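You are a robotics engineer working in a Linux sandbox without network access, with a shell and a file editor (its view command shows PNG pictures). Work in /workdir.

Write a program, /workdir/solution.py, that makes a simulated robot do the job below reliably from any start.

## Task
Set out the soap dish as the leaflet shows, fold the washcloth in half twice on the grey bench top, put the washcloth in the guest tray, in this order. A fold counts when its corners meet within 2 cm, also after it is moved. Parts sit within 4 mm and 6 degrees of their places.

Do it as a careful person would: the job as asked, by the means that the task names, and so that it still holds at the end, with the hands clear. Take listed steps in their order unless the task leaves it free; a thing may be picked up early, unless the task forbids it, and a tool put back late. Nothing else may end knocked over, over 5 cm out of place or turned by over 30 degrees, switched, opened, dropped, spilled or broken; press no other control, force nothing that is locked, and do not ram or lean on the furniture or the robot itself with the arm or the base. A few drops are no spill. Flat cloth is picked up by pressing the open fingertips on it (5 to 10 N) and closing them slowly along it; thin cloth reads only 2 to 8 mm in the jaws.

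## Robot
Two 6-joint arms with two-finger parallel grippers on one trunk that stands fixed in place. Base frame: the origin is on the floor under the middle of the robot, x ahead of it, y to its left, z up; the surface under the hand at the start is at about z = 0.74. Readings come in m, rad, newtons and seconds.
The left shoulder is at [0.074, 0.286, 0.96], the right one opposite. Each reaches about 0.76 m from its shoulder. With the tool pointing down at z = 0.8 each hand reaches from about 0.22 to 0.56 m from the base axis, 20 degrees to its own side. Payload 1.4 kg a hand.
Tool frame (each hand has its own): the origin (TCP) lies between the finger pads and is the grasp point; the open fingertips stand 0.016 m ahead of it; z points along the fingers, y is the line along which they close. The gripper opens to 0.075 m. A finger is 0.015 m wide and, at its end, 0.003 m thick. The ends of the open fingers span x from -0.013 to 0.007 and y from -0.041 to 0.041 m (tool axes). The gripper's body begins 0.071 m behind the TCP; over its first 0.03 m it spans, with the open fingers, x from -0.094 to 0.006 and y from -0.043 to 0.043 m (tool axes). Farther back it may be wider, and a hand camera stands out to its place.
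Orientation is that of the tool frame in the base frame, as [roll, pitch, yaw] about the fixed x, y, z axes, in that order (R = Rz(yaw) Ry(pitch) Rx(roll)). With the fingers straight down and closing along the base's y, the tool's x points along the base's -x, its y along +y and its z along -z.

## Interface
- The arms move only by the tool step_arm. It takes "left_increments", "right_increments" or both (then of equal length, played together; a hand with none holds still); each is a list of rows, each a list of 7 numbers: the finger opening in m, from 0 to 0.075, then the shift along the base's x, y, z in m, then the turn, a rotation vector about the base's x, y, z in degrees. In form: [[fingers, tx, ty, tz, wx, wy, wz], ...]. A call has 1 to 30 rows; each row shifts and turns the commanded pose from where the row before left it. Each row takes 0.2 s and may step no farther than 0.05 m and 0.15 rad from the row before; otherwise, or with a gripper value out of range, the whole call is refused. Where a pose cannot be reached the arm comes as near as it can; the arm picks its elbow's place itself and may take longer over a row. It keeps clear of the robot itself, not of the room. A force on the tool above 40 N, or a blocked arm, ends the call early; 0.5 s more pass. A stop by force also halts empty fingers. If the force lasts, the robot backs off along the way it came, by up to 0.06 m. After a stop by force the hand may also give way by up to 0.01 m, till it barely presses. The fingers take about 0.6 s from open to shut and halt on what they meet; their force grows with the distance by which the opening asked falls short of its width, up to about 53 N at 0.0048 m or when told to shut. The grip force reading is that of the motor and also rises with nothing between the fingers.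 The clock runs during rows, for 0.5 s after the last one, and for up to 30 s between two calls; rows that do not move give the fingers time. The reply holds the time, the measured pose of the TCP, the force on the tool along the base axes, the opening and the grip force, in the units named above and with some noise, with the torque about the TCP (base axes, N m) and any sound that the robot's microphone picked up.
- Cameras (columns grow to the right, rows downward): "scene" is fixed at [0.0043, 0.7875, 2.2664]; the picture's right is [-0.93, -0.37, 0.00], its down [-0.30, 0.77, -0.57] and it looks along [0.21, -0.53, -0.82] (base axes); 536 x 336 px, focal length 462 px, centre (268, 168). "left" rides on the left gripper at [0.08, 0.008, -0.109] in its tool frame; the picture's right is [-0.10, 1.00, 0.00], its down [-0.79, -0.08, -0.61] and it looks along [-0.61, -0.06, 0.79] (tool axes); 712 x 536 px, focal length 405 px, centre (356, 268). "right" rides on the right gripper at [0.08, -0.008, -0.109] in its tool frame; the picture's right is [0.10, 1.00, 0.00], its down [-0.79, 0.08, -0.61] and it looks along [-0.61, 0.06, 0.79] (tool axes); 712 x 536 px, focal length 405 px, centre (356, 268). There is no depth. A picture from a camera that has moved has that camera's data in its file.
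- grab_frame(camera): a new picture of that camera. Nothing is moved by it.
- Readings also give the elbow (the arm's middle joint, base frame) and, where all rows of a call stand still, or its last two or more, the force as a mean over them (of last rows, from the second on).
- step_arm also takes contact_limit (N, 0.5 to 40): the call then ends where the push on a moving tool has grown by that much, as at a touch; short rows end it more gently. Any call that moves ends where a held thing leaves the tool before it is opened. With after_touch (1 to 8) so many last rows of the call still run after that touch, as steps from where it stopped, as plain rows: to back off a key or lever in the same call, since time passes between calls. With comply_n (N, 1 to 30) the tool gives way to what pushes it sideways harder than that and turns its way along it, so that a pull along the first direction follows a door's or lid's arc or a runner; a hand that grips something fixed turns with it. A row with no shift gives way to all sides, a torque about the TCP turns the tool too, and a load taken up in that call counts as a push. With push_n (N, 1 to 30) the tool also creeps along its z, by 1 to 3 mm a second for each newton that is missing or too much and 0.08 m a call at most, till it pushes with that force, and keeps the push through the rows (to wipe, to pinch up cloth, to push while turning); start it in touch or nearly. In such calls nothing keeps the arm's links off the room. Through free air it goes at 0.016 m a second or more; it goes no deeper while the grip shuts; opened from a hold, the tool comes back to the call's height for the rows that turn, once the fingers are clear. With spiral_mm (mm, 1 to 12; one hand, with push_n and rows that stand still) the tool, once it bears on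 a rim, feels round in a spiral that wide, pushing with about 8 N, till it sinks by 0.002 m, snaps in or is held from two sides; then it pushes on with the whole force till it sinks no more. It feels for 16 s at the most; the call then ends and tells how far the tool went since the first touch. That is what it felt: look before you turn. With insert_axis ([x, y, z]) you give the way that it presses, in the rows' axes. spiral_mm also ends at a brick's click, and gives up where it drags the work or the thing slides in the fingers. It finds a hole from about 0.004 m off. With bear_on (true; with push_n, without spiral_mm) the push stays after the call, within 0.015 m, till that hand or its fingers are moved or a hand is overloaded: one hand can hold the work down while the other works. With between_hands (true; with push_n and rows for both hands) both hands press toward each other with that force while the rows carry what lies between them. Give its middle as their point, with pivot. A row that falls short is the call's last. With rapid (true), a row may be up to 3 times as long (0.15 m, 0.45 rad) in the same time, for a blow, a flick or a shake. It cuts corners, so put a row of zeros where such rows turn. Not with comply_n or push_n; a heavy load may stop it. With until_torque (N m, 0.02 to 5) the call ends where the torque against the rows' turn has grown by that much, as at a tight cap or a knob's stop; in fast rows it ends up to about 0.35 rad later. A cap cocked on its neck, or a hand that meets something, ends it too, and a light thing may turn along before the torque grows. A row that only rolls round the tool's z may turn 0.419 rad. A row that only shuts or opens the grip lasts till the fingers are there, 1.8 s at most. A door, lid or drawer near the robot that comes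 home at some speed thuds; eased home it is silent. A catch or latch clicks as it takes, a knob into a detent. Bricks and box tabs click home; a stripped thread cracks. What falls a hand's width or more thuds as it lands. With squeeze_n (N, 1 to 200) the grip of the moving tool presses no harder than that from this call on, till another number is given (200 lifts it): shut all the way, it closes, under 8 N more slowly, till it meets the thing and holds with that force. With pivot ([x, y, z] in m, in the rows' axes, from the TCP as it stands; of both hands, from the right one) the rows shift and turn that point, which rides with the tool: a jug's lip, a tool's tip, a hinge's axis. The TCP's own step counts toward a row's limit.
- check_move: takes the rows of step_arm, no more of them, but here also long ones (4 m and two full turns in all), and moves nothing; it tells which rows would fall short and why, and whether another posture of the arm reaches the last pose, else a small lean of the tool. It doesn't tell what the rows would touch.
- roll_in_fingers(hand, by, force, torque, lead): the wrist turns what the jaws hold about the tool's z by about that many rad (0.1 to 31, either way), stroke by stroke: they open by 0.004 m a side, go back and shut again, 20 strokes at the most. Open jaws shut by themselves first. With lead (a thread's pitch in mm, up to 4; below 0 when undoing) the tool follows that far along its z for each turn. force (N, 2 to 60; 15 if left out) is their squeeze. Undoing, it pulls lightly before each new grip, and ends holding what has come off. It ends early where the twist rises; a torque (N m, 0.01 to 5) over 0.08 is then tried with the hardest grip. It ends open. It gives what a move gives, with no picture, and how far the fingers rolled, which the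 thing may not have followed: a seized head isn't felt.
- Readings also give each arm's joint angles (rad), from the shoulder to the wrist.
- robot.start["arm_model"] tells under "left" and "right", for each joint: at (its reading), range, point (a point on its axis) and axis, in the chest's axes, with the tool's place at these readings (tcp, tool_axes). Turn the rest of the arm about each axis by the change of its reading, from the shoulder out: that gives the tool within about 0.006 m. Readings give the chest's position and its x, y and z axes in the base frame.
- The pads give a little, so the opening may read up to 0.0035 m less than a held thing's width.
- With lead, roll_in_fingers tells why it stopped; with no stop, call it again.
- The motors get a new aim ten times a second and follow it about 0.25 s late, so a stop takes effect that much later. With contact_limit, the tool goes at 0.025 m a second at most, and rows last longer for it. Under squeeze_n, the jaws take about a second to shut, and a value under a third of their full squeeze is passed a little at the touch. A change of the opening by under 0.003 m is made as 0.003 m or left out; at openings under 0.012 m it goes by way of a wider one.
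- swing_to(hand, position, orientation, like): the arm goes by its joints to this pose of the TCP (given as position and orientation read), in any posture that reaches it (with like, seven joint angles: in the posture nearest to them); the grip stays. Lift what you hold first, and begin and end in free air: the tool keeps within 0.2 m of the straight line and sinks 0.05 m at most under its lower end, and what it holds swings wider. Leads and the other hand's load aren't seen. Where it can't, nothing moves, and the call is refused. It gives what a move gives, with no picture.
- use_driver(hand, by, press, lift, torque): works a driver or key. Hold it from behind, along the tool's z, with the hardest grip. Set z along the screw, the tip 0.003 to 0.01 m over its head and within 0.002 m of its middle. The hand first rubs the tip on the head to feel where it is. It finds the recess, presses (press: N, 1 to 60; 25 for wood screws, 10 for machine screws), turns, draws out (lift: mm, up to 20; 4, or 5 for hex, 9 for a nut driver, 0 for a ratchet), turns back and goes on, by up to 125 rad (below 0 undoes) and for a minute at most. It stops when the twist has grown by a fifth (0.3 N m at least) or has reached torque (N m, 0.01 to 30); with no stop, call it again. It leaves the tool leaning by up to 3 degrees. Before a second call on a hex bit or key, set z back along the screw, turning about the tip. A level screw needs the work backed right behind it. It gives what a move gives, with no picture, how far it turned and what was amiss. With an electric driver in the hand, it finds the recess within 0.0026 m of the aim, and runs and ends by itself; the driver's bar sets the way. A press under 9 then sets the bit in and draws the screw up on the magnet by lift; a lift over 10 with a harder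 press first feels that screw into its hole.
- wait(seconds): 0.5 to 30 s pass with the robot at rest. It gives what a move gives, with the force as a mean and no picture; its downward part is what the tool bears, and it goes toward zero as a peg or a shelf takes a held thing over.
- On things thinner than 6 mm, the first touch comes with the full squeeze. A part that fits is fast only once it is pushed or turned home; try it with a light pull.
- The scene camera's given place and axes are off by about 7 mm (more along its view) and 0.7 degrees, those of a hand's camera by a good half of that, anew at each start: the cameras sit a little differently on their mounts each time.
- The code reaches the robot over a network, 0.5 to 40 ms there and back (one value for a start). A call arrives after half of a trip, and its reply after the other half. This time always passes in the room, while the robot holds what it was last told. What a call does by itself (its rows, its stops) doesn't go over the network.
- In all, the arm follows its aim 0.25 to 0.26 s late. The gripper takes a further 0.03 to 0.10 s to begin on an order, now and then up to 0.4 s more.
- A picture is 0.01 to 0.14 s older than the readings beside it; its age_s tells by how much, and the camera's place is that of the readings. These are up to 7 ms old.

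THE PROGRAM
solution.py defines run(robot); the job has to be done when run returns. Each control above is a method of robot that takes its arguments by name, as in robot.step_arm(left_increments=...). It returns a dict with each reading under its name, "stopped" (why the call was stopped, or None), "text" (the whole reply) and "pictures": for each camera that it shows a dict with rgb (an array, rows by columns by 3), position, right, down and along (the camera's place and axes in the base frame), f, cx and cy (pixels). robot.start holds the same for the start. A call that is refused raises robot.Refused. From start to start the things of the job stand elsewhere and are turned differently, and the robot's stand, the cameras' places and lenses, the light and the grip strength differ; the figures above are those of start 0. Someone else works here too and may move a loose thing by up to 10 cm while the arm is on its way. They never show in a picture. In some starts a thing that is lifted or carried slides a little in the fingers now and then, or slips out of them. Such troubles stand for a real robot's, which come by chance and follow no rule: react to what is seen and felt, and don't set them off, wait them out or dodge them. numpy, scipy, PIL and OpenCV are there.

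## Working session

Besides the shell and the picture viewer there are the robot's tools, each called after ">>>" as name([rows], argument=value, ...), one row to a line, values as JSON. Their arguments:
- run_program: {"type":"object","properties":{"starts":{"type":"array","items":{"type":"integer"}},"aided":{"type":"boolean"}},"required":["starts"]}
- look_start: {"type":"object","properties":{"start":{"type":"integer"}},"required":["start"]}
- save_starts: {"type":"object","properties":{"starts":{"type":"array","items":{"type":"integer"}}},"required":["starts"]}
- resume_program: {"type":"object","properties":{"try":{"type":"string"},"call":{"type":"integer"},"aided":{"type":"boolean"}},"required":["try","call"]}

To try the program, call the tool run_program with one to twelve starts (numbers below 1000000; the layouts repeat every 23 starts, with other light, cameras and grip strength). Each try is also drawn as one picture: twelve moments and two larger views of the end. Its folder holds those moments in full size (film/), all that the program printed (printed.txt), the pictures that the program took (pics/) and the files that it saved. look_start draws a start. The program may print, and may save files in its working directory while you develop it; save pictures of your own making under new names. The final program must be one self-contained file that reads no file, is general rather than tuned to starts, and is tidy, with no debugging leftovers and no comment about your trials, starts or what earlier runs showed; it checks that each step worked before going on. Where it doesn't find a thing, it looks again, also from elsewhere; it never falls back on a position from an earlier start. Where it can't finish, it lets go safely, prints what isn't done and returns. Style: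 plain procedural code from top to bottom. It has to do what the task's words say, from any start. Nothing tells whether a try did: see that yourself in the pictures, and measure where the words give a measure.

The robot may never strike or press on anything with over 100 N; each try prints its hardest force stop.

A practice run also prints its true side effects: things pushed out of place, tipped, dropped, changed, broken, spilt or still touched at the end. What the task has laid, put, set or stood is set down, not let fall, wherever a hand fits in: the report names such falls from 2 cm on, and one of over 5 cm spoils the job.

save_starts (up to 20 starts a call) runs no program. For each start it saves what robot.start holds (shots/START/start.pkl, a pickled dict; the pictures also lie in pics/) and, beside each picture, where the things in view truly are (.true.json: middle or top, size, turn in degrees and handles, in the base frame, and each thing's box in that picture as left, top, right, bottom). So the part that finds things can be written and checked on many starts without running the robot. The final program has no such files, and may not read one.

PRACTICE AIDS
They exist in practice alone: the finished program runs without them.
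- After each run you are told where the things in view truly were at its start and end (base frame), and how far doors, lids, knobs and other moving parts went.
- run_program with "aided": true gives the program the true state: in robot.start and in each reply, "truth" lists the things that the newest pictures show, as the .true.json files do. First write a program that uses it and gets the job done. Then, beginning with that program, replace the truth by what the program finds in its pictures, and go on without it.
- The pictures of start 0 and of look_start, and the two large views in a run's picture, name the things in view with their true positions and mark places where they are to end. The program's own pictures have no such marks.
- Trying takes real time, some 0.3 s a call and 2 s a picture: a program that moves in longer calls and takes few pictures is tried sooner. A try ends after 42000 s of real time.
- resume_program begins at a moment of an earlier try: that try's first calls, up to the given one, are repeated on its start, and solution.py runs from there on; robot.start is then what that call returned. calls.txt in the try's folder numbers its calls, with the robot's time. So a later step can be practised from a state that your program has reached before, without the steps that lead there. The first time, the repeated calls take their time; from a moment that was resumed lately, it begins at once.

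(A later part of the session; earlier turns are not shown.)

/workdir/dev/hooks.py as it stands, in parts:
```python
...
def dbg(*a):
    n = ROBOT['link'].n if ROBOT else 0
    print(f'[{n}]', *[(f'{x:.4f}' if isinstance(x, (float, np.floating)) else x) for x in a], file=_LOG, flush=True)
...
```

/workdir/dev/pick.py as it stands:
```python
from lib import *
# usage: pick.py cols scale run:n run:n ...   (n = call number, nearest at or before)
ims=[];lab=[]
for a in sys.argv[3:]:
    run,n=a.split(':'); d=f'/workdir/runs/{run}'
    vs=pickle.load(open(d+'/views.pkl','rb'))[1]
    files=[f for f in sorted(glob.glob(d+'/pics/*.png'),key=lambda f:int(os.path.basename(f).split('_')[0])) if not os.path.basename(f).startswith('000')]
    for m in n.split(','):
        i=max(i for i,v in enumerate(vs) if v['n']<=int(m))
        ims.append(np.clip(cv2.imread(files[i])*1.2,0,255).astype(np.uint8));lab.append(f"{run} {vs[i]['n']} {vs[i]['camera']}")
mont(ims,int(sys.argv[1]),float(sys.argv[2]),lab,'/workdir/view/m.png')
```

```bash
cd /workdir; sed -n 1,245p src/40_parts.py
```

```text
# ------------------------------------------------------------------ choosing how to take a part

LEANS = np.arange(-20, 36, 5) * DEG
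SIDES = (0, -3, 3, -6, 6)   # sideways tilts that a grip may have, in degrees
GRIP_HEIGHT = {"dish": 0.008, "rest": 0.011, "soap": 0.009}   # of the fingertips above a part's foot
SEAT = {"dish": TRAY_FLOOR, "rest": TRAY_FLOOR + 0.004, "soap": TRAY_FLOOR + 0.026}   # its foot in the tray
RIM = {"dish": DECK, "rest": TRAY_FLOOR + 0.0185, "soap": TRAY_FLOOR + 0.026}          # what it has to clear


def grip_on(name, lean, flip=0.0, side=0.0, height=0.0):
    """The fingertips' pose in a part's own frame."""
    return (max(height, GRIP_HEIGHT[name]) + 0.007 * abs(np.sin(lean))) * UP, tool_axes(flip, lean, side)


def grip_costs(hand, name, poses, sides=(0,), spare=0.0):
    """For each pose of a part and each lean: the cost of the best grip in reach, and its flip and side tilt.
    It costs more where a joint has less room than spare."""
    choices = np.array([(flip, side * DEG) for flip in (0, np.pi) for side in sides])
    grips = [grip_on(name, lean, *choice) for lean in LEANS for choice in choices]
    tips = [compose(pose, grip) for pose in poses for grip in grips]
    room = np.minimum(joints_for(hand, tips)[1], joints_for(hand, [raised(tip, 0.035) for tip in tips])[1])
    room = room.reshape(len(poses), len(LEANS), len(choices))
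    costs = (abs(choices[:, 1]) / (2 * DEG) + ((LEANS[:, None] - 5 * DEG) / (22 * DEG)) ** 2
             + np.where(room > 0.015, 0.1 / (abs(room) + 0.05) + 20 * np.maximum(spare - room, 0), np.inf))
    return costs.min(2), choices[costs.argmin(2)]


def clearance(without):
    """For each cell of the grid, how far it is to the bench's edges and to all things but this one."""
    free = ~BENCH["taken"] & (bench_margin(GRID) > -0.015)
    for name in THINGS.keys() - {without}:
        free &= beside(name) > 0
    return ndimage.distance_transform_edt(free) * CELL


def seat_of(name, tray):
    return compose(tray, flat_pose(0, POCKET_Y, SEAT[name], 0))


def at_seat(name):
    return np.linalg.norm((THINGS[name][0] - seat_of(name, THINGS["tray"])[0])[:2]) < 0.02


def plan_carry(name):
    """The hand and lean for a part, and the free spot to take it to first if it can't go to the tray at once."""
    take = {hand: grip_costs(hand, name, [THINGS[name]], SIDES)[0][0] for hand in HANDS}
    put = grip_costs("right", name, [seat_of(name, THINGS["tray"])], SIDES + (-9, 9))[0][0]
    put += np.maximum(LEANS - 15 * DEG, 0) / (2.5 * DEG)   # with more lean the camera sees too little of the seat
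    plans = [((take["right"] + put).min(), "right", LEANS[(take["right"] + put).argmin()], None)]
    free = clearance(name)[::10, ::10]
    cells = GRID[::10, ::10]
    near = (free > 0.055) & (cells[..., 0] < 0.58) & (cells[..., 1] > THINGS["tray"][0][1])
    near &= np.linalg.norm(cells - ARM["right"]["point"][0][:2], axis=2) < 0.62
    spots = [flat_pose(*cell, BENCH_Z, yaw) for cell in cells[near] for yaw in np.arange(0, np.pi, 15 * DEG)]
    if spots and plans[0][0] > 3.5 and not at_seat(name):
        there = {hand: grip_costs(hand, name, spots, spare=0.1)[0] for hand in HANDS}
        onwards = (there["right"] + put).min(1) + np.repeat(0.1 / np.minimum(free[near], 0.08), 12)
        for hand in HANDS:
            costs = take[hand] + there[hand] + onwards[:, None]
            spot, lean = np.unravel_index(costs.argmin(), costs.shape)
            plans.append((costs.min() + 2, hand, LEANS[lean], spots[spot]))
    cost, *plan = min(plans, key=lambda plan: plan[0])
    dbg("plan", name, [(round(float(p[0]), 1), p[1], round(p[2] / DEG), p[3] and ps(p[3])) for p in plans])
    return plan if np.isfinite(cost) else None


# ------------------------------------------------------------------ moving a part

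def holds(hand, name):
    return abs(ARM[hand]["width"] - SHAPES[name]["size"][1] + 0.001) < 0.006


def take_part(hand, name, lean):
    """Grips a part and lifts it a little. Gives its pose in the hand, or None."""
    pose, again = THINGS[name], at_seat(name)
    flip, side = grip_costs(hand, name, [pose], SIDES + (-9, 9))[1][0, abs(LEANS - lean).argmin()]
    aloft = not again and (pose[0][2] > BENCH_Z + 0.006 or pose[1][2, 2] < np.cos(15 * DEG))
    height = RIM[name] + 0.003 + BENCH_Z - pose[0][2] if again else 0.012 * aloft
    grip = grip_on(name, lean, flip, side, height)
    park(OTHER[hand])
    ARM[hand]["grip"] = OPEN if again else min(OPEN, SHAPES[name]["size"][1] + 0.02)
    travel(hand, raised(compose(pose, grip), 0.045), 0.85)
    for above in (0.022, 0.0):
        view = still_look(hand)
        found = measure(view, name, pose, 0.02) or (aloft and fit_aslant(view, name, pose[0]))
        seen = found and turned_like(found["pose"], pose)
        if seen and apart(seen, pose) < (0.06 if aloft else 0.025):
            pose = seen if seen[1][2, 2] < np.cos(15 * DEG) else levelled(seen, seen[0][2])
        elif not again:
            return back_off(hand)
        dbg("take", name, ps(pose), "hand", ps(hand_pose(hand)))
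        move({hand: raised(compose(pose, grip), above)}, 0.008, 0.0015)
    MARKS.pop(name, None)
    dbg("grip at", (hand_pose(hand)[0] - compose(pose, grip)[0]) * 1000, miss(hand, compose(pose, grip)))
    set_grip(hand, 0.0, 8, squeeze_n=25)
    dbg("width", ARM[hand]["width"])
    if not holds(hand, name):
        return let_go(hand)
    held = compose(inverse(hand_pose(hand)), pose)
    move({hand: raised(hand_pose(hand), 0.03)}, 0.01)
    upright = inverse(grip_on(name, lean, flip))
    return part_in_hand(still_look(hand), name, (held[0] * [1, 0, 1], upright[1])) or let_go(hand)


def part_in_hand(view, name, held, thorough=True):
    """Measures anew how a part lies in the hand; None if it is gone."""
    if not holds(view["camera"], name):
        return None
    part, spread = compose(view["hand"], held), np.r_[0.005, 0.003, 0.003, 1.5 * DEG, 5 * DEG, 2 * DEG]
    slips = ((0, 0), (-0.01, 0), (0.01, 0), (0, -0.2), (0, 0.2))
    for count, share in ((1, 0.6), (5, 0.42))[thorough:]:
        starts = [compose(part, (shift * X, turn(pitch * Y))) for shift, pitch in slips[:count]]
        found = best_fit(view, name, starts, spread, 0.005, {}, share, 15)
        if found:
            dbg("held", name, compose(inverse(part), found["pose"])[0] * 1000, turn_of(part[1].T @ found["pose"][1]) / DEG)
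            return compose(inverse(view["hand"]), found["pose"])
    return held


def let_go(hand):
    set_grip(hand, OPEN, 4)
    back_off(hand)


def hand_for(hand, goal, held):
    """The fingertips' pose that puts the held part at the goal, tipped sideways if it is out of reach otherwise."""
    for side in (0, -2, 2, -4, 4, -6, 6, -9, 9):
        tipped = goal[0] + 0.029 * abs(side) * DEG * UP, goal[1] @ turn(side * DEG * X)
        pose = compose(tipped, inverse(held))
        if in_reach(hand, [pose, raised(pose, 0.02)], 0.005):
            return pose
    return None


def carry(hand, name, held, goal, height):
    """Takes the held part to this height over the goal, turned the way that is in reach. Gives that goal."""
    def ease(end):
        pose = compose(end, inverse(held))
        facing = abs(wrap(yaw_of(pose[1]) + np.pi - bearing(hand, end[0]))) < 2.1
        return joints_for(hand, [pose])[1][0] + (hand_for(hand, end, held) is not None) + facing

    goal = max(goal, compose(goal, flat_pose(0, 0, 0, np.pi)), key=ease)
    end = raised(hand_for(hand, goal, held) or compose(goal, inverse(held)), height)
    way = np.array([tip_pose(hand, q)[0][:2] for q in np.linspace(ARM[hand]["q"], lifted_joints(hand, end), 12)])
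    clear = (np.linalg.norm(GRID[BENCH["taken"]] - way[:, None], axis=2) < 0.06).sum() < 50
    travel(hand, end, 0.797 if clear else 0.83)   # low, in case it slips
    THINGS[name] = compose(hand_pose(hand), held)
    return goal


def set_on_bench(hand, name, held, spot):
    """Sets the held part down at a spot, or beside it if something has come to lie there."""
    for _ in range(4):
        spot = carry(hand, name, held, spot, 0.025)
        held = part_in_hand(still_look(hand), name, held)
        if not held:
            break
        THINGS[name] = spot
        move({hand: raised(compose(spot, inverse(held)), -0.005)}, 0.005, touching=True)
        dbg("set on bench", compose(hand_pose(hand), held)[0][2] - BENCH_Z)
        if compose(hand_pose(hand), held)[0][2] < BENCH_Z + 0.008:
            break
        BENCH["taken"] |= np.linalg.norm(GRID - spot[0][:2], axis=2) < 0.04
        cells = GRID[clearance(name) > 0.055]
        spot = np.r_[min(cells, key=lambda cell: np.linalg.norm(cell - spot[0][:2] + [0.02, 0])), BENCH_Z], spot[1]
    let_go(hand)
    return bool(held)


def draw_pose(hand, name, outwards, behind):
    """The pose of the shut fingertips behind a part or on it, and their tilt; None if that is out of reach."""
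    (position, axes), size = THINGS[name], SHAPES[name]["size"]
    if behind:
        spot = position + (size[1] / 2 + 0.022) * outwards + 0.012 * UP
    else:
        spot = position - 0.2 * size[0] * axes[:, 0] * (axes[:, 0] @ outwards)
        spot[2] += 0.007 if name == "dish" else size[2] + 0.003
    yaw = bearing(hand, spot)
    for tilt in np.arange(*((24, 47) if behind else (15, 66)), 2) * DEG:
        # Far out the hand lies so low that its camera has to be at its side.
        for roll in [wrap(yaw_of(axes) - yaw, np.pi)] if tilt < 48 * DEG else [-np.pi / 2, np.pi / 2]:
            pose = tipped((spot, tool_axes(yaw + roll)), heading(yaw), tilt)
            if in_reach(hand, [pose, raised(pose, 0.02)], 0.06 if tilt < 40 * DEG else 0.0):
                return pose, tilt
    return None


def plan_draw(name):
    """How to slide a part into reach: the hand, its pose, the shift, and whether it hooks behind the part.
    A pressed fingertip draws a part along its length only, since sideways it would tip it over."""
    (position, axes), free, plans = THINGS[name], clearance(name), []
    lengths = np.array([0.04, 0.06, 0.08, 0.1])
    for angle in np.arange(0, 360, 15):
        outwards, behind = axes @ heading(angle * DEG), name != "dish" and angle % 180 == 90
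        if outwards[0] < 0.2 or not (behind or name == "dish" or abs(wrap(angle, 180)) <= 30):
            continue
        ends = [(position - length * outwards, axes) for length in lengths]
        room = np.minimum.accumulate([free[tuple(((end[0][:2] - GRID[0, 0]) // CELL).astype(int))] for end in ends])
        costs = np.min([grip_costs(hand, name, ends)[0].min(1) for hand in HANDS] + [np.full(4, 12.0)], axis=0)
        costs += lengths / 0.04 + np.maximum(0.05 - room, 0) / 0.005 + 2 * abs(np.sin(angle * DEG))
        for hand in HANDS:
            start = draw_pose(hand, name, outwards, behind)
            if start and outwards @ heading(bearing(hand, position)) > 0.3:
                plans.append((costs.min() + (start[1] / (25 * DEG)) ** 2, hand, start[0],
                              -(lengths[costs.argmin()] + 0.01) * outwards, behind))
    dbg("draws", [(round(float(p[0]), 1), p[1], p[3][:2].round(3).tolist(), p[4]) for p in sorted(plans, key=lambda p: p[0])[:3]])
    return min(plans, key=lambda plan: plan[0])[1:] if plans else None


def draw_nearer(name):
    """Slides a part that is out of reach towards the robot with the shut fingertips."""
    plan, (position, axes) = plan_draw(name), THINGS[name]
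    if not plan:
        return
    hand, pose, shift, behind = plan
    park(OTHER[hand])
    ARM[hand]["grip"] = OPEN
    travel(hand, (pose[0] - (0.075 if behind else 0.045) * pose[1][:, 2] + 0.02 * UP, pose[1]), 0.85)
    found = measure(still_look(hand), name, THINGS[name], 0.02)
    if not found:
        return back_off(hand)
    pose = pose[0] + found["pose"][0] - position, pose[1]
    set_grip(hand, 0.0, 4, squeeze_n=25)
    move({hand: raised(pose, 0.022 if behind else 0.008)}, 0.01, 0.003)
    move({hand: pose}, 0.005, touching=True)
    if not behind:
        press([hand], 4)
    dbg("draw", name, hand, shift, ps(hand_pose(hand)), pose[0], pose[1][:, 2])
    end = (pose if behind else hand_pose(hand))[0] + shift
    move({hand: (end, pose[1])}, 0.005, touching=True, push=0 if behind else 4)
    dbg("drawn", ps(hand_pose(hand)))
    if behind:
        move({hand: raised((end - 0.008 * unit(shift), pose[1]), 0.02)}, 0.008)
    move({hand: (hand_pose(hand)[0] - 0.02 * pose[1][:, 2] + 0.04 * UP, pose[1])}, 0.01)
    set_grip(hand, OPEN, 3)
    MARKS.pop(name, None)
    THINGS[name] = position + shift - 0.01 * unit(shift), axes


# ------------------------------------------------------------------ seating a part

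LEVEL = np.eye(3)
```

```bash
cd /workdir; sed -n 245,547p src/40_parts.py; sed -n '/CHECKPOINT rest/,/CHECKPOINT parts/p' runs/044_start134/dbg.txt | cut -c1-170 | tail -n +71 | grep -v "fits" | head -60
```

```text
def around(name, tray, part=None):
    """The tray and the parts that come before this one, in their places; also this one, if its pose is given."""
    things = {"tray": tray} | {other: seat_of(other, tray) for other in PARTS[:PARTS.index(name)]}
    return things | {name: part} if part else things


def without(things, name):
    return {other: pose for other, pose in things.items() if other != name}


def tray_in_view(view, things, anew):
    """The tray's pose as a close picture shows it; with anew it may have been shifted a little."""
    tray, spread = things["tray"], np.r_[0.003, 0.003, 0.002, 0.5 * DEG, 0.5 * DEG, 0.7 * DEG] * (2 if anew else 0.5)
    starts = [tray]
    if anew:
        starts += [compose(tray, (shift, LEVEL)) for shift in (0.012 * Y, -0.012 * Y, 0.008 * X, -0.008 * X)]
    found = best_fit(view, "tray", starts, spread, 0.007 if anew else 0.0025, without(things, "tray"), 0.5, 40)
    dbg("tray in view", found and (compose(inverse(tray), found["pose"])[0] * 1000, turn_of(tray[1].T @ found["pose"][1]) / DEG))
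    return found and found["pose"]


def tray_by_dish(view, things, anew):
    """The tray's pose as the dish in its pocket shows it."""
    spread = np.r_[0.003, 0.003, 0.002, 0.5 * DEG, 0.5 * DEG, 0.7 * DEG] * (1.5 if anew else 0.5)
    found = best_fit(view, "dish", [things["dish"]], spread, 0.005 if anew else 0.003, without(things, "dish"), 0.55, 22)
    dbg("dish in view", found and (compose(inverse(things["dish"]), found["pose"])[0] * 1000, turn_of(things["dish"][1].T @ found["pose"][1]) / DEG))
    return found and compose(found["pose"], inverse(flat_pose(0, POCKET_Y, SEAT["dish"], 0)))


def look_at_seat(hand, name, job, anew=False):
    """Measures the held part and its seat in one picture and notes them in job; False if one of them is gone."""
    view = still_look(hand)
    job["held"] = part_in_hand(view, name, job["held"], anew)
    if not job["held"]:
        return False
    part, seen = compose(view["hand"], job["held"]), None
    if anew or name == "dish":
        seen = tray_in_view(view, around(name, job["tray"], part), anew)
    if name != "dish":
        seen = tray_by_dish(view, around(name, seen or job["tray"], part), anew) or seen
    job["tray"] = seen or job["tray"]
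    seat = seat_of(name, job["tray"])
    if name == "soap":
        seat = compose(seat, (ASKEW["rest"][:3] * [0.6, 0.6, 0], yaw_matrix(0.6 * ASKEW["rest"][5])))
    job.update(part=part, seat=turned_like(seat, part))
    job["lies"] = compose(inverse(job["seat"]), part)
    dbg("lies", name, job["lies"][0] * 1000, turn_of(job["lies"][1]) / DEG, true_lie(name))
    return bool(seen) or not anew


def hand_over_seat(hand, job, lie):
    """The fingertips' pose that gives the held part this pose in its seat's frame."""
    goal = compose(job["seat"], lie)
    return hand_for(hand, goal, job["held"]) or compose(goal, inverse(job["held"]))


def hover(hand, name, job, lie):
    move({hand: hand_over_seat(hand, job, lie)}, 0.008, 0.0015)
    return look_at_seat(hand, name, job)


def line_up(hand, name, job, lie, within):
    """Nudges the held part, at its present height, till the pictures show it over this place."""
    for _ in range(4):
        shift = job["seat"][1] @ (lie[0] - job["lies"][0]) * [1, 1, 0]
        yaw = wrap(yaw_of(lie[1]) - yaw_of(job["lies"][1]))
        astray = np.linalg.norm([*shift, 0.04 * yaw])
        if astray < within:
            break
        if astray > 0.006:
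            move({hand: (hand_pose(hand)[0] + shift, yaw_matrix(yaw) @ hand_pose(hand)[1])}, 0.008, 0.0015)
        else:
            nudge(hand, job["part"][0], shift, yaw)
        if not look_at_seat(hand, name, job):
            return False
    return True


def sink(hand, name, job, heights):
    """Lowers the held part straight down, by way of these heights over its seat, and looks where it has got to."""
    start, height = hand_pose(hand), job["lies"][0][2]
    for lower in heights:
        settle(hand, raised(start, lower - height), 0.0011)
    return look_at_seat(hand, name, job)


def lower_dish(hand, job):
    """Dips a corner of the dish into the pocket and slides it against both walls. Let go, it then drops in."""
    half = SHAPES["dish"]["size"] / 2

    def dipped(corner, height, gap=0.0045):
        axes, low = turn([-8 * DEG * corner[1], 5 * DEG * corner[0], 0]), corner * half
        return low - axes @ low - gap * corner + height * UP, axes

    def ease(corner):
        poses = [compose(compose(job["seat"], dipped(corner, 0.005, gap)), inverse(job["held"])) for gap in (0.0045, -0.006)]
        return min(*joints_for(hand, poses)[1], 0.1) - max(np.arccos(-poses[0][1][2, 2]) - 25 * DEG, 0) / 4

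    def depth():
        return compose(job["lies"], (corner * half, LEVEL))[0][2]

    corner = max((x * X + y * Y for x in (1, -1) for y in (1, -1)), key=ease)
    over, inside = dipped(corner, 0.012), dipped(corner, 0.0022)
    dbg("corner", corner, ease(corner), over[0] * 1000)
    for _ in range(3):
        if not (hover(hand, "dish", job, over) and line_up(hand, "dish", job, over, 0.0015)
                and sink(hand, "dish", job, [inside[0][2]])):
            return
        if depth() < 0.0048:
            break
    for beyond in (0.003, 0.007, 0.012):
        short = (corner * -job["lies"][0])[:2]
        dbg("low corner", depth() * 1000, short * 1000)
        if short.max() < 0.0002 or depth() > 0.0065:
            break
        way = corner * np.r_[np.maximum(short, 0) + np.where(short > 0.0002, beyond, 0.002), 0]
        nudge(hand, job["part"][0], job["seat"][1] @ way * [1, 1, 0] + (0.0025 - depth()) * UP)
        if not look_at_seat(hand, "dish", job, True):
            break


def lower_rest(hand, job):
    """Lowers the rest till it is well inside the dish, with the fingertips still above the rim."""
    depth, aim = RIM["rest"] - SEAT["rest"], 0.0
    for _ in range(4):
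        over = aim * X + (depth + 0.003) * UP, LEVEL
        if not (hover(hand, "rest", job, over) and line_up(hand, "rest", job, over, 0.001)):
            return
        before = job["held"]
        if not sink(hand, "rest", job, [depth, 0.0065]):
            return
        risen = (before[1].T @ job["held"][1])[2, 0]   # its front end, if the rim has tipped it in the fingers
        if abs(risen) > 0.07:
            aim -= 0.002 * np.sign(risen)
        elif job["lies"][0][2] < depth - 0.004:
            line_up(hand, "rest", job, (0 * X, LEVEL), 0.0013)
            return


def lower_soap(hand, job):
    over = 0.005 * UP, LEVEL
    if hover(hand, "soap", job, over) and line_up(hand, "soap", job, over, 0.0015) and sink(hand, "soap", job, [0.0015]):
        line_up(hand, "soap", job, over, 0.0011)


def set_in_tray(hand, name, held):
    """Takes the held part to its seat, lines it up in pictures that show both, lowers it and lets go."""
    job, depth = {"held": held}, RIM[name] - SEAT[name]
    for last in (False, True):
        job["tray"] = THINGS["tray"]
        carry(hand, name, job["held"], seat_of(name, job["tray"]), depth + 0.035)
        if look_at_seat(hand, name, job, True) or not job["held"] or last:
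            break
        back_off(hand)
        find_tray_with(OTHER[hand])
    if job["held"] and hover(hand, name, job, ((depth + 0.016) * UP, LEVEL)):
        {"dish": lower_dish, "rest": lower_rest, "soap": lower_soap}[name](hand, job)
    let_go(hand)
    if job["held"]:
        THINGS[name] = job["seat"]
        note_tray(job["tray"])
    return bool(job["held"])


def note_tray(pose):
    """The tray slides easily; once it has, it is a new landmark."""
    if apart(pose, THINGS["tray"], 0.1) > 0.005:
        MARKS.pop("tray", None)
        THINGS["tray"] = levelled(pose, BENCH_Z)


def find_tray_with(hand):
    """Looks for the tray near its last place, with the hand that holds nothing."""
    guess = THINGS["tray"]
    for distance in (0.42, 0.36):
        found = measure(go_look(hand, guess[0], distance, lean=-20 * DEG, floor=0.88), "tray", guess, 0.14)
        if found:
            guess = found["pose"]
    note_tray(guess)
    park(hand)


def fits_at_seat(view, name):
    """Fits a part as if it sat in its seat, on the rim, and with each end or side on the rim.
    For each of these: the share of its edges that fit, and its shift and turn from the seat."""
    tray = tray_in_view(view, around(name, THINGS["tray"], seat_of(name, THINGS["tray"])), True)
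    if not tray:
        return None
    note_tray(tray)
    if name != "dish":
        tray = tray_by_dish(view, around(name, tray, seat_of(name, tray)), True) or tray
    seat, rise, size = seat_of(name, tray), RIM[name] - SEAT[name], SHAPES[name]["size"]
    lies = [(0 * UP, LEVEL), (rise * UP, LEVEL)]
    lies += [(0.004 * way + rise / 2 * UP, turn(np.cross(way, UP) * rise / abs(way @ size))) for way in (X, -X, Y, -Y)]
    spread = np.r_[0.003, 0.003, 0.002, 1.5 * DEG, 1.5 * DEG, 3 * DEG]
    fits = [fit(view, name, compose(seat, lie), spread, 0.005, around(name, tray)) for lie in lies]
    if not all(fits):
        return None
    lies = [compose(inverse(seat), found["pose"]) for found in fits]
    return np.array([np.r_[found["share"], lie[0], turn_of(lie[1])] for found, lie in zip(fits, lies)])


def is_seated(name, slack):
    """Looks from two sides whether a part sits in its place, and notes where it is; None if it doesn't show there."""
    tables = []
    for swing, lean in np.array([(15, -20), (-30, 10), (50, -5)]) * DEG:
        view = go_look("right", seat_of(name, THINGS["tray"])[0], 0.2, swing, lean, above=10 * DEG, floor=0.83)
        table = fits_at_seat(view, name) if view else None
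        if table is not None:
            tables.append(table)
        elif not tables:
            find_tray_with("right")
        if len(tables) == 2:
            break
    if not tables:
        return None
    table = np.mean(tables, axis=0)
    best = table[np.argmax(table[:, 0] + 0.03 * (np.arange(len(table)) == 0))]
    dbg("seated", name, len(tables), table[:, 0].round(2), best[1:4] * 1000, best[4:] / DEG, true_lie(name))
    if best[0] < {"dish": 0.5, "rest": 0.3, "soap": 0.42}[name]:
        return None
    ASKEW[name] = best[1:]
    THINGS[name] = compose(seat_of(name, THINGS["tray"]), (best[1:4], turn(best[4:])))
    astray = best[1:3] + {"dish": 0, "rest": 0.5 * ASKEW["dish"][:2], "soap": -0.5 * ASKEW["rest"][:2]}[name]
    within = {"dish": 0.0032, "rest": 0.003, "soap": 0.0024}[name]
    return bool(max(np.linalg.norm(astray) / within, best[3] / 0.0035, np.linalg.norm(best[4:6]) / (3.2 * DEG),
                    abs(best[6]) / (4 * DEG)) < slack)


def fit_aslant(view, name, place):
    """The best fit of a part that lies on something near this place, at any height and slope."""
    slopes = [turn(slope) for slope in (0 * X, 0.25 * X, -0.25 * X, 0.25 * Y, -0.25 * Y, 0.6 * X, -0.6 * X)]
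    pivot = 0.7 * SHAPES[name]["size"][2] * UP
    guesses = [pose for level in (0.008, 0.028) for pose in candidates([view], name, 2, place, 0.12, BENCH_Z + level)]
    starts = [compose(guess, (pivot - slope @ pivot, slope)) for guess in guesses for slope in slopes]
    spread = np.r_[0.008, 0.008, 0.006, 6 * DEG, 6 * DEG, 5 * DEG]
    return starts and best_fit(view, name, starts, spread, 0.007, around(name, THINGS["tray"]), least_share(name, starts[0][0]), 30)


def find_aslant(name, place):
    """Looks for a part that has fallen onto the tray or the cloth near this place, till two pictures agree on it."""
    hand, seen = nearest_hand(place), []
    for swing in np.array([-25, 35, -60, 5]) * DEG:
        view = go_look(hand, np.r_[place[:2], BENCH_Z + 0.02], 0.25, swing, above=10 * DEG)
        found = view and fit_aslant(view, name, place)
        if found and any(apart(turned_like(found["pose"], pose), pose, 0.04) < 0.012 for pose in seen):
            THINGS[name] = found["pose"]
            dbg("found aslant", name, ps(found["pose"]), np.arccos(found["pose"][1][2, 2]) / DEG)
            return True
        if found:
            seen.append(found["pose"])
            place = found["pose"][0]
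        elif swing > 0 and not seen:
            break
    return False


def find_again(name, aslant=False):
    """Looks for a part that isn't in the hand: near its last place, then all over the bench, the tray and the cloth.
    With aslant, or near the cloth, it is first taken to lie on something."""
    last, heap = THINGS[name], cloth_outline([look("scene")], work_place(), span=0.36)
    places = [seat_of(name, THINGS["tray"])[0], well_middle()] + ([heap["middle"]] if heap else [])
    aslant = aslant or (heap and np.linalg.norm((last[0] - heap["middle"])[:2]) < 0.16)
    if aslant and find_aslant(name, last[0]):
        return True
    if confirm(name, levelled(last, BENCH_Z)) or (not aslant and find_aslant(name, last[0])) or find(name):
        return True
    return any(find_aslant(name, place) for place in places)


def bring_to_tray(name):
    """Takes a part from where it is to its seat, by way of a nearer spot if need be. Tells whether it may lie there."""
    for attempt in range(12):
        plan = plan_carry(name)
        if plan:
            hand, lean, spot = plan
            held = take_part(hand, name, lean)
            if held and spot and set_on_bench(hand, name, held, spot):
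                continue
            if held and not spot and set_in_tray(hand, name, held):
                return True
        else:
            draw_nearer(name)
        if at_seat(name):
            return True
        if not find_again(name, attempt % 3 == 2):
            break
    return False


def set_out(name):
    """Sets a part in its place, and sets it anew while the pictures show it askew."""
    for slack in (1.0, 1.0, 1.0, 1.1, 1.2, 1.3, 1.5):
        if not bring_to_tray(name):
            break
        seated = is_seated(name, slack)
        if seated:
            return True
        if seated is None and not find_again(name):
            break
    return False
[482] held soap [0.0435 4.6288 0.1445] [-0.4457  0.1436  0.2675]
[482] dish in view None
[482] lies soap [-2.3046  2.9583 14.9894] [-0.9797 -7.6359  0.0907] TRUE [ 8.6 -0.4  0. ] yaw 0.0 tilt 1
[485] held soap [ 0.0284 -3.897  -0.0106] [ 0.2162 -0.0459 -0.0963]
[485] dish in view None
[485] lies soap [-2.2747 -1.322  14.9944] [-0.9528 -7.5678  0.0757] TRUE [ 8.6 -0.4  0. ] yaw 0.0 tilt 1
[488] held soap [ 0.0651 -0.1389  0.2741] [-0.0119  0.092   0.1445]
[488] dish in view None
[488] lies soap [-2.459  -0.9461 15.2542] [-0.8268 -7.4747  0.1815] TRUE [ 8.6 -0.4  0. ] yaw 0.0 tilt 1
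[491] held soap [ 0.0355  3.8189 -0.0424] [-0.2419 -0.0177 -0.2215]
[491] dish in view None
[491] lies soap [-2.4996  3.0776 15.1591] [-1.1161 -7.4399 -0.1941] TRUE [ 8.6 -0.4  0. ] yaw 0.0 tilt 1
[499] held soap [ 2.2289 -5.2412  4.6732] [0.3676 1.3236 0.0619]
[499] dish in view None
[499] lies soap [-3.76   -3.721  18.3377] [-1.0947 -3.601   0.1265] TRUE [12.   0.9  0. ] yaw 0.0 tilt 0
[502] held soap [ 0.1105 -0.1294  0.3409] [ 0.0202  0.0245 -0.2022]
[502] dish in view None
[502] lies soap [-3.8639 -3.4325 18.6533] [-0.8204 -3.3512 -0.1282] TRUE [12.   0.9  0. ] yaw 0.0 tilt 0
[505] held soap [ 0.0559 -0.0284  0.1038] [ 0.0631  0.0488 -0.0529]
[505] dish in view None
[505] lies soap [-3.9045 -3.1629 18.8284] [-0.4626 -3.1286 -0.0892] TRUE [12.   0.9  0. ] yaw 0.0 tilt 0
[508] held soap [0.0952 0.0535 0.1349] [-0.0037 -0.1523  0.1155]
[508] dish in view None
[508] lies soap [-4.0968 -2.806  18.8545] [-0.3248 -3.1644  0.0425] TRUE [12.   0.9 -1. ] yaw 0.0 tilt 0
[511] held soap [ 0.0769 -0.0258  0.0462] [ 0.0686 -0.1293 -0.056 ]
[511] dish in view None
[511] lies soap [-4.1701 -2.9038 19.1131] [-0.256  -3.1797 -0.0133] TRUE [12.   0.9  0. ] yaw 0.0 tilt 0
[516] tray in view (array([2.4877, 1.8141, 0.596 ]), array([ 0.5616, -0.3025, -0.4476]))
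[516] dish in view (array([ 1.1614, -1.0011, -0.1266]), array([ 0.0529, -0.0332, -0.0511]))
[519] tray in view (array([2.2382, 1.8011, 0.0569]), array([0.2673, 0.0209, 0.0201]))
[519] dish in view (array([ 0.7045, -0.6193, -0.9355]), array([-0.0013, -0.1804, -0.0682]))
[519] seated soap 2 [0.12 0.12 0.06 0.11 0.02 0.14] [-0.6099 -3.9842 -1.0194] [ 0.3107  0.0945 -0.2865] TRUE [13.9  4.6  0. ] yaw 2.0 tilt 90
[558] candidate soap 0.3792 (0.5840 -0.2664 0.7400 | 108.0)
[558] candidate soap 0.1911 (0.7860 0.0336 0.7400 | 84.0)
[558] candidate soap 0.1857 (0.5920 -0.3064 0.7400 | 102.0)
[558] candidate soap 0.1377 (0.7960 0.0736 0.7400 | 72.0)
[585] candidate soap 0.3143 (0.5800 -0.2544 0.7400 | 102.0)
[585] candidate soap 0.2173 (0.7880 0.0356 0.7400 | 36.0)
[585] candidate soap 0.1986 (0.5940 -0.2924 0.7400 | 108.0)
[612] candidate soap 0.3527 (0.5820 -0.2784 0.7400 | 108.0)
[612] candidate soap 0.1964 (0.6000 -0.3144 0.7400 | 114.0)
[612] candidate soap 0.1415 (0.5640 -0.2424 0.7400 | 120.0)
[641] CHECKPOINT parts call 641 cpu 59.6023
```

```bash
cd /workdir/dev; python3 pick.py 4 0.6 044_start134:448,458,461,470,479,499,511,519; grep -E "^(45[3-9]|46[0-9]|470) " ../runs/044_start134/force.txt | cut -c1-150
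```

```text
453 663.0 ('r', [4.0, 2.0, -1.0], [0.63, 1.22, 0.86, 0.99, 1.77, -1.98], 0.064)
454 666.3 ('r', [4.0, 3.0, 0.0], [0.63, 1.22, 0.86, 0.98, 1.77, -1.99], 0.0417)
455 667.8 ('r', [-1.0, -0.0, -2.0], [0.63, 1.2, 0.8, 1.08, 1.77, -1.99], 0.0419)
456 669.1 ('r', [1.0, -1.0, -2.0], [0.63, 1.2, 0.8, 1.08, 1.77, -1.99], 0.0412)
457 669.8 ('r', [1.0, 0.0, -2.0], [0.63, 1.2, 0.8, 1.08, 1.77, -1.99], 0.0412)
459 674.0 ('r', [0.0, 0.0, -0.0], [0.27, 0.98, 1.06, 1.14, 1.77, -1.52], 0.0412)
460 674.7 ('r', [0.0, 0.0, 1.0], [0.27, 0.98, 1.06, 1.14, 1.77, -1.52], 0.0412)
462 676.3 ('r', [-1.0, 1.0, 3.0], [0.33, 1.04, 1.08, 1.09, 1.98, -1.44], 0.0412)
463 677.2 ('r', [-1.0, 0.0, 4.0], [0.33, 1.04, 1.08, 1.08, 2.0, -1.44], 0.0412)
464 678.1 ('r', [-3.0, 1.0, 6.0], [0.34, 1.05, 1.08, 1.08, 2.02, -1.43], 0.0412)
465 679.0 ('r', [-2.0, 0.0, 7.0], [0.34, 1.05, 1.08, 1.08, 2.02, -1.43], 0.0412)
466 680.0 ('r', [-3.0, 1.0, 8.0], [0.34, 1.06, 1.08, 1.08, 2.03, -1.43], 0.0412)
467 680.9 ('r', [-1.0, 1.0, 8.0], [0.34, 1.06, 1.08, 1.07, 2.03, -1.42], 0.0412)
468 681.8 ('r', [-2.0, 0.0, 8.0], [0.34, 1.06, 1.08, 1.07, 2.04, -1.42], 0.0412)
469 682.5 ('r', [-4.0, -0.0, 9.0], [0.34, 1.06, 1.08, 1.07, 2.04, -1.42], 0.0412)
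```

View /workdir/view/m.png

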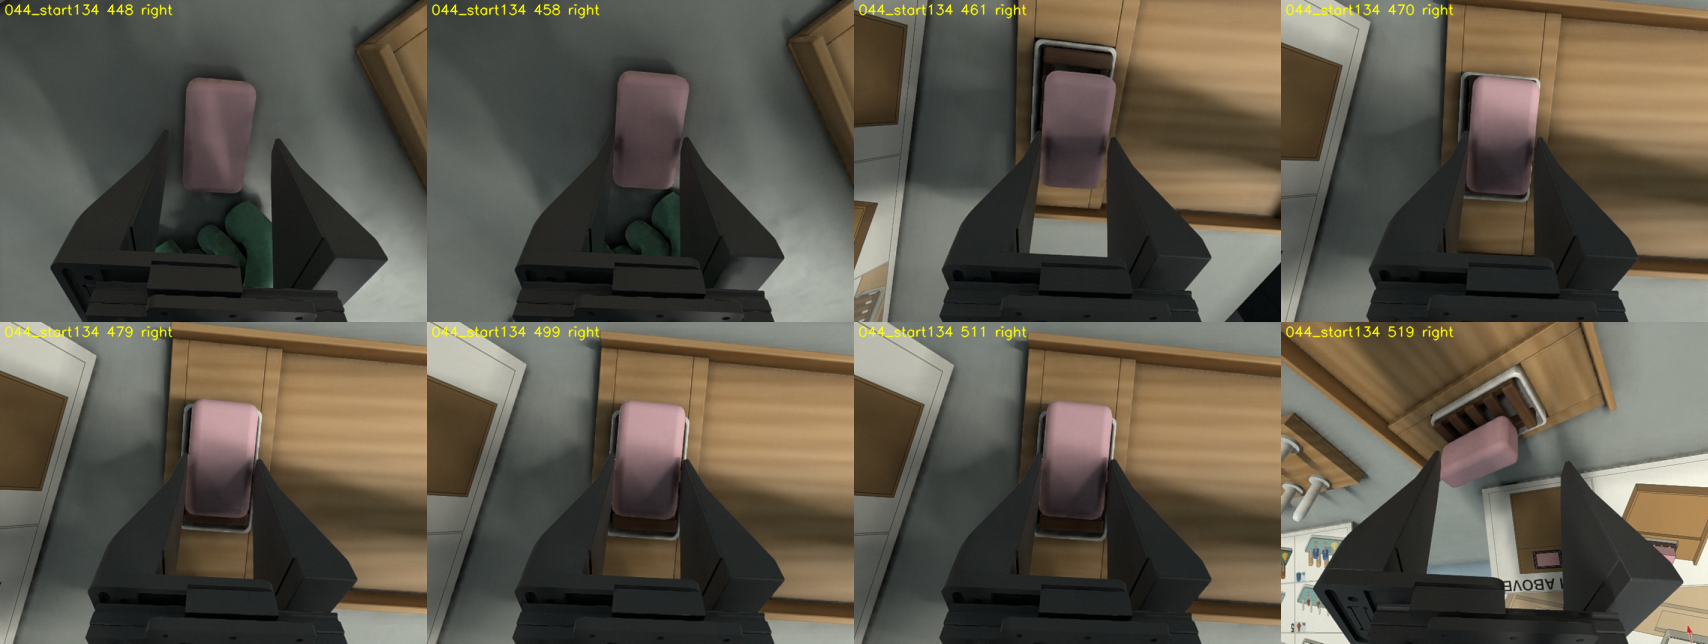

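```bash
cd /workdir/dev; grep -hE "on bench l|under|layers left" ../runs/044_start134/dbg.txt ../runs/044_start131/dbg.txt ../runs/044_start128/dbg.txt ../runs/044_start133/dbg.txt ../runs/044_start137/dbg.txt| cut -c1-110; python3 - <<'EOF'
import re,os
a=[]
for s in (134,128,133,137):
    L=open(f'/workdir/runs/044_start{s}/dbg.txt').read()
    n=[int(m[1]) for m in re.finditer(r'\[(\d+)\] under',L)]; k=[int(m[1])-1 for m in re.finditer(r'\[(\d+)\] layers left',L)]
    a.append(f'044_start{s}:{n[0]},{k[0]}'+(f',{n[-1]},{k[-1]}' if len(k)>1 else ''))
os.system('python3 pick.py 4 0.6 '+' '.join(a))
EOF
```

```text
[833] on bench l: along 0.5 across 2.4 z 4.8 tilt 1.16 yaw 0.0 w 59.8 | 
[835] under l: along 2.0 across 2.2 z 9.8 tilt 0.64 yaw 0.0 w 60.1 |  
[838] layers left 0.0039  
[877] on bench l: along -1.7 across -1.6 z 4.6 tilt 0.77 yaw -0.1 w 59.6 | 
[879] under l: along -13.9 across -1.8 z 5.2 tilt -1.05 yaw -1.8 w 60.1 |  
[882] under l: along 2.0 across 2.6 z 9.8 tilt 0.71 yaw 0.1 w 60.1 |  
[885] layers left 0.0036  
[920] on bench l: along -0.9 across 0.8 z 4.2 tilt 0.70 yaw -0.4 w 59.2 | 
[922] under l: along -0.4 across 0.2 z 6.1 tilt 0.04 yaw -0.0 w 59.5 |  
[925] layers left 0.0055  
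[959] on bench l: along -0.6 across 1.7 z 4.0 tilt 0.86 yaw -0.1 w 59.8 | 
[961] under l: along -0.6 across -0.2 z 5.9 tilt 0.26 yaw -0.0 w 60.1 |  
[964] layers left 0.0041  
[730] on bench l: along -1.2 across -1.2 z -0.3 tilt 0.15 yaw 0.0 w 60.2 | 
[732] under l: along -5.3 across 2.5 z 0.6 tilt -0.09 yaw -0.7 w 60.2 |  
[735] under l: along -5.4 across -3.2 z 1.2 tilt -0.49 yaw -0.3 w 60.2 |  
[738] under l: along -6.2 across -3.2 z 2.2 tilt -0.49 yaw -0.2 w 60.2 |  
[776] on bench l: along -0.4 across -0.6 z -0.5 tilt -0.37 yaw -0.1 w 59.8 | 
[778] under l: along 0.4 across 1.7 z 1.5 tilt 0.31 yaw -0.1 w 59.8 |  
[781] layers left 0.0088  
[527] on bench l: along -0.8 across 0.6 z 3.1 tilt 0.40 yaw -0.1 w 59.8 | 
[529] under l: along -0.4 across 1.5 z 5.5 tilt 0.41 yaw 0.2 w 60.2 |  
[532] layers left 0.0058  
[569] on bench l: along 0.1 across -0.3 z 3.2 tilt 0.15 yaw 0.1 w 60.2 | 
[571] under l: along 1.8 across 2.2 z 6.8 tilt 0.38 yaw 0.0 w 60.2 |  
[574] layers left 0.0074  
[565] on bench l: along 0.9 across 1.2 z 1.7 tilt 0.46 yaw 0.0 w 60.2 | 
[567] under l: along -0.2 across 0.7 z 4.9 tilt 0.59 yaw -0.1 w 60.4 |  
[570] layers left 0.0081  
[487] on bench l: along -1.1 across -0.6 z 4.7 tilt 1.31 yaw 0.0 w 59.5 | 
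[489] under l: along 3.9 across 2.1 z 9.4 tilt 0.85 yaw -0.0 w 60.1 |  
[492] layers left 0.0078  
```

View /workdir/view/m.png

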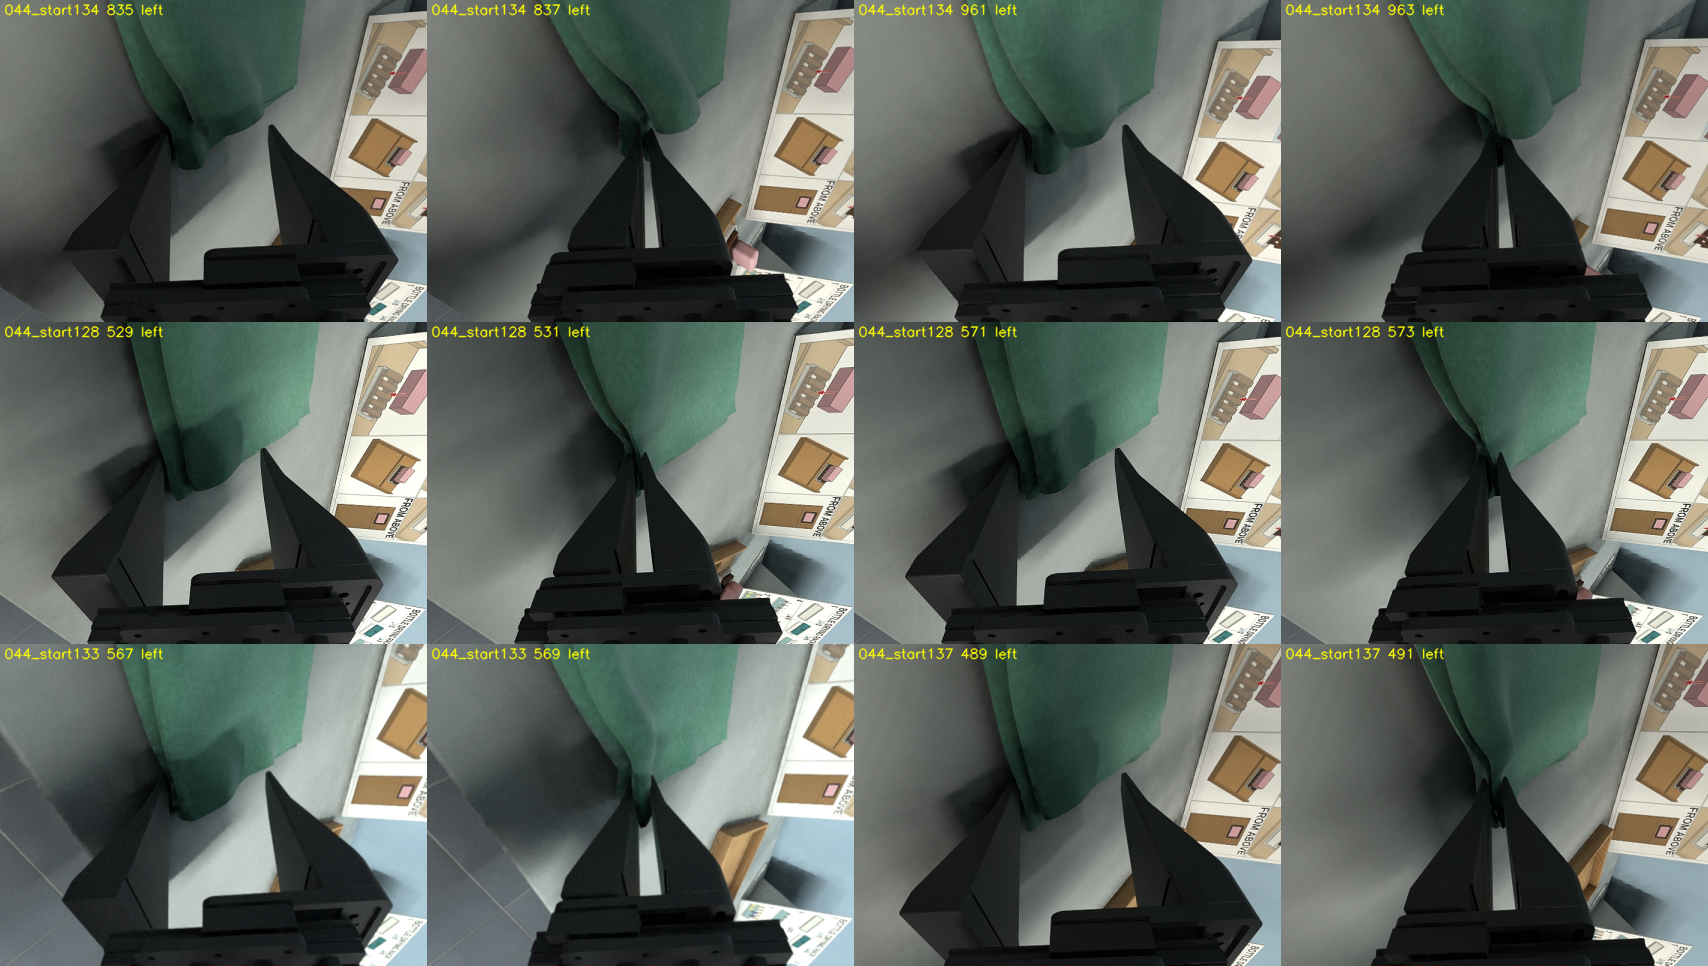

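```bash
cd /workdir; for s in 127 129 130 131 133; do echo == $s; grep -E "BOX 0|CLOTH look 0" runs/044_start$s/dbg.txt | sed -e 's/corners.*//' -e 's/CLOTH look 0 .*d03/d03/' -e 's/top.*//' | cut -c1-120 | tail -n +3; done
```

```text
== 127
[413] d03 273 d12 270 d01 278 d23 271 d02 387 d13 386 open 1.0000 
[413] BOX 0 (0.4032 0.1187 0.7400 | -0.3) size [274. 275.] stray 9 gaps [ 2.  3.  3. 11.] 
[470] d03 271 d12 270 d01 274 d23 278 d02 388 d13 386 open 1.0000 
[470] BOX 0 (0.4278 0.1110 0.7400 | -1.4) size [273. 276.] stray 4 gaps [4. 3. 0. 4.] 
== 129
[396] d03 269 d12 215 d01 277 d23 259 d02 326 d13 390 open 0.9300 
[396] BOX 0 (0.4131 0.0180 0.7400 | -11.9) size [269. 267.] stray 13 gaps [ 1. 20.  2. 15.] 
[474] d03 250 d12 171 d01 178 d23 146 d02 327 d13 75 open 0.3900 
[474] BOX 0 (0.4095 0.1753 0.7400 | -7.6) size [278.  98.] stray 36 gaps [17. 13. 19.  1.] 
[534] d03 228 d12 186 d01 176 d23 175 d02 361 d13 95 open 0.4200 
[534] BOX 0 (0.5356 -0.0178 0.7400 | -38.4) size [144. 251.] stray 29 gaps [26. 19. 14. 21.] 
[601] d03 248 d12 267 d01 270 d23 152 d02 394 d13 157 open 0.7600 
[601] BOX 0 (0.3813 0.0027 0.7400 | -19.2) size [220. 285.] stray 21 gaps [ 3. 24.  1. 18.] 
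[659] d03 278 d12 273 d01 268 d23 275 d02 387 d13 387 open 0.9900 
[659] BOX 0 (0.4602 0.0486 0.7400 | -0.5) size [273. 277.] stray 5 gaps [3. 7. 1. 3.] 
== 130
[397] d03 266 d12 266 d01 276 d23 255 d02 378 d13 374 open 0.9400 
[397] BOX 0 (0.4007 0.0362 0.7400 | -3.3) size [270. 272.] stray 6 gaps [1. 7. 7. 2.] 
[450] d03 273 d12 270 d01 276 d23 278 d02 387 d13 387 open 1.0000 
[450] BOX 0 (0.4203 0.0135 0.7400 | 3.1) size [275. 281.] stray 5 gaps [3. 4. 2. 3.] 
== 131
[344] d03 211 d12 252 d01 93 d23 233 d02 194 d13 300 open 0.5100 
[344] BOX 0 (0.3089 0.0944 0.7400 | 40.8) size [178. 224.] stray 26 gaps [31.  4. 30.  5.] 
[421] d03 214 d12 253 d01 92 d23 240 d02 194 d13 300 open 0.5200 
[421] BOX 0 (0.3088 0.0968 0.7400 | 40.6) size [179. 225.] stray 27 gaps [32.  3. 31.  6.] 
[470] d03 237 d12 269 d01 84 d23 258 d02 188 d13 270 open 0.5100 
[470] BOX 0 (0.4458 0.1278 0.7400 | 1.3) size [189. 210.] stray 35 gaps [44.  9. 26. 19.] 
[526] d03 270 d12 269 d01 279 d23 275 d02 387 d13 385 open 0.9900 
[526] BOX 0 (0.3995 0.1263 0.7400 | 3.4) size [277. 267.] stray 4 gaps [1. 3. 4. 5.] 
[581] d03 270 d12 271 d01 274 d23 276 d02 388 d13 385 open 1.0000 
[581] BOX 0 (0.4208 0.1110 0.7400 | -4.1) size [276. 272.] stray 4 gaps [5. 4. 3. 2.] 
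== 133
[384] d03 257 d12 270 d01 277 d23 265 d02 379 d13 377 open 0.9600 
[384] BOX 0 (0.4331 0.0661 0.7400 | 1.5) size [274. 270.] stray 8 gaps [3. 6. 6. 2.] 
[438] d03 274 d12 266 d01 274 d23 277 d02 384 d13 388 open 1.0000 
[438] BOX 0 (0.4502 0.0456 0.7400 | -0.8) size [276. 280.] stray 5 gaps [2. 7. 3. 5.] 
```

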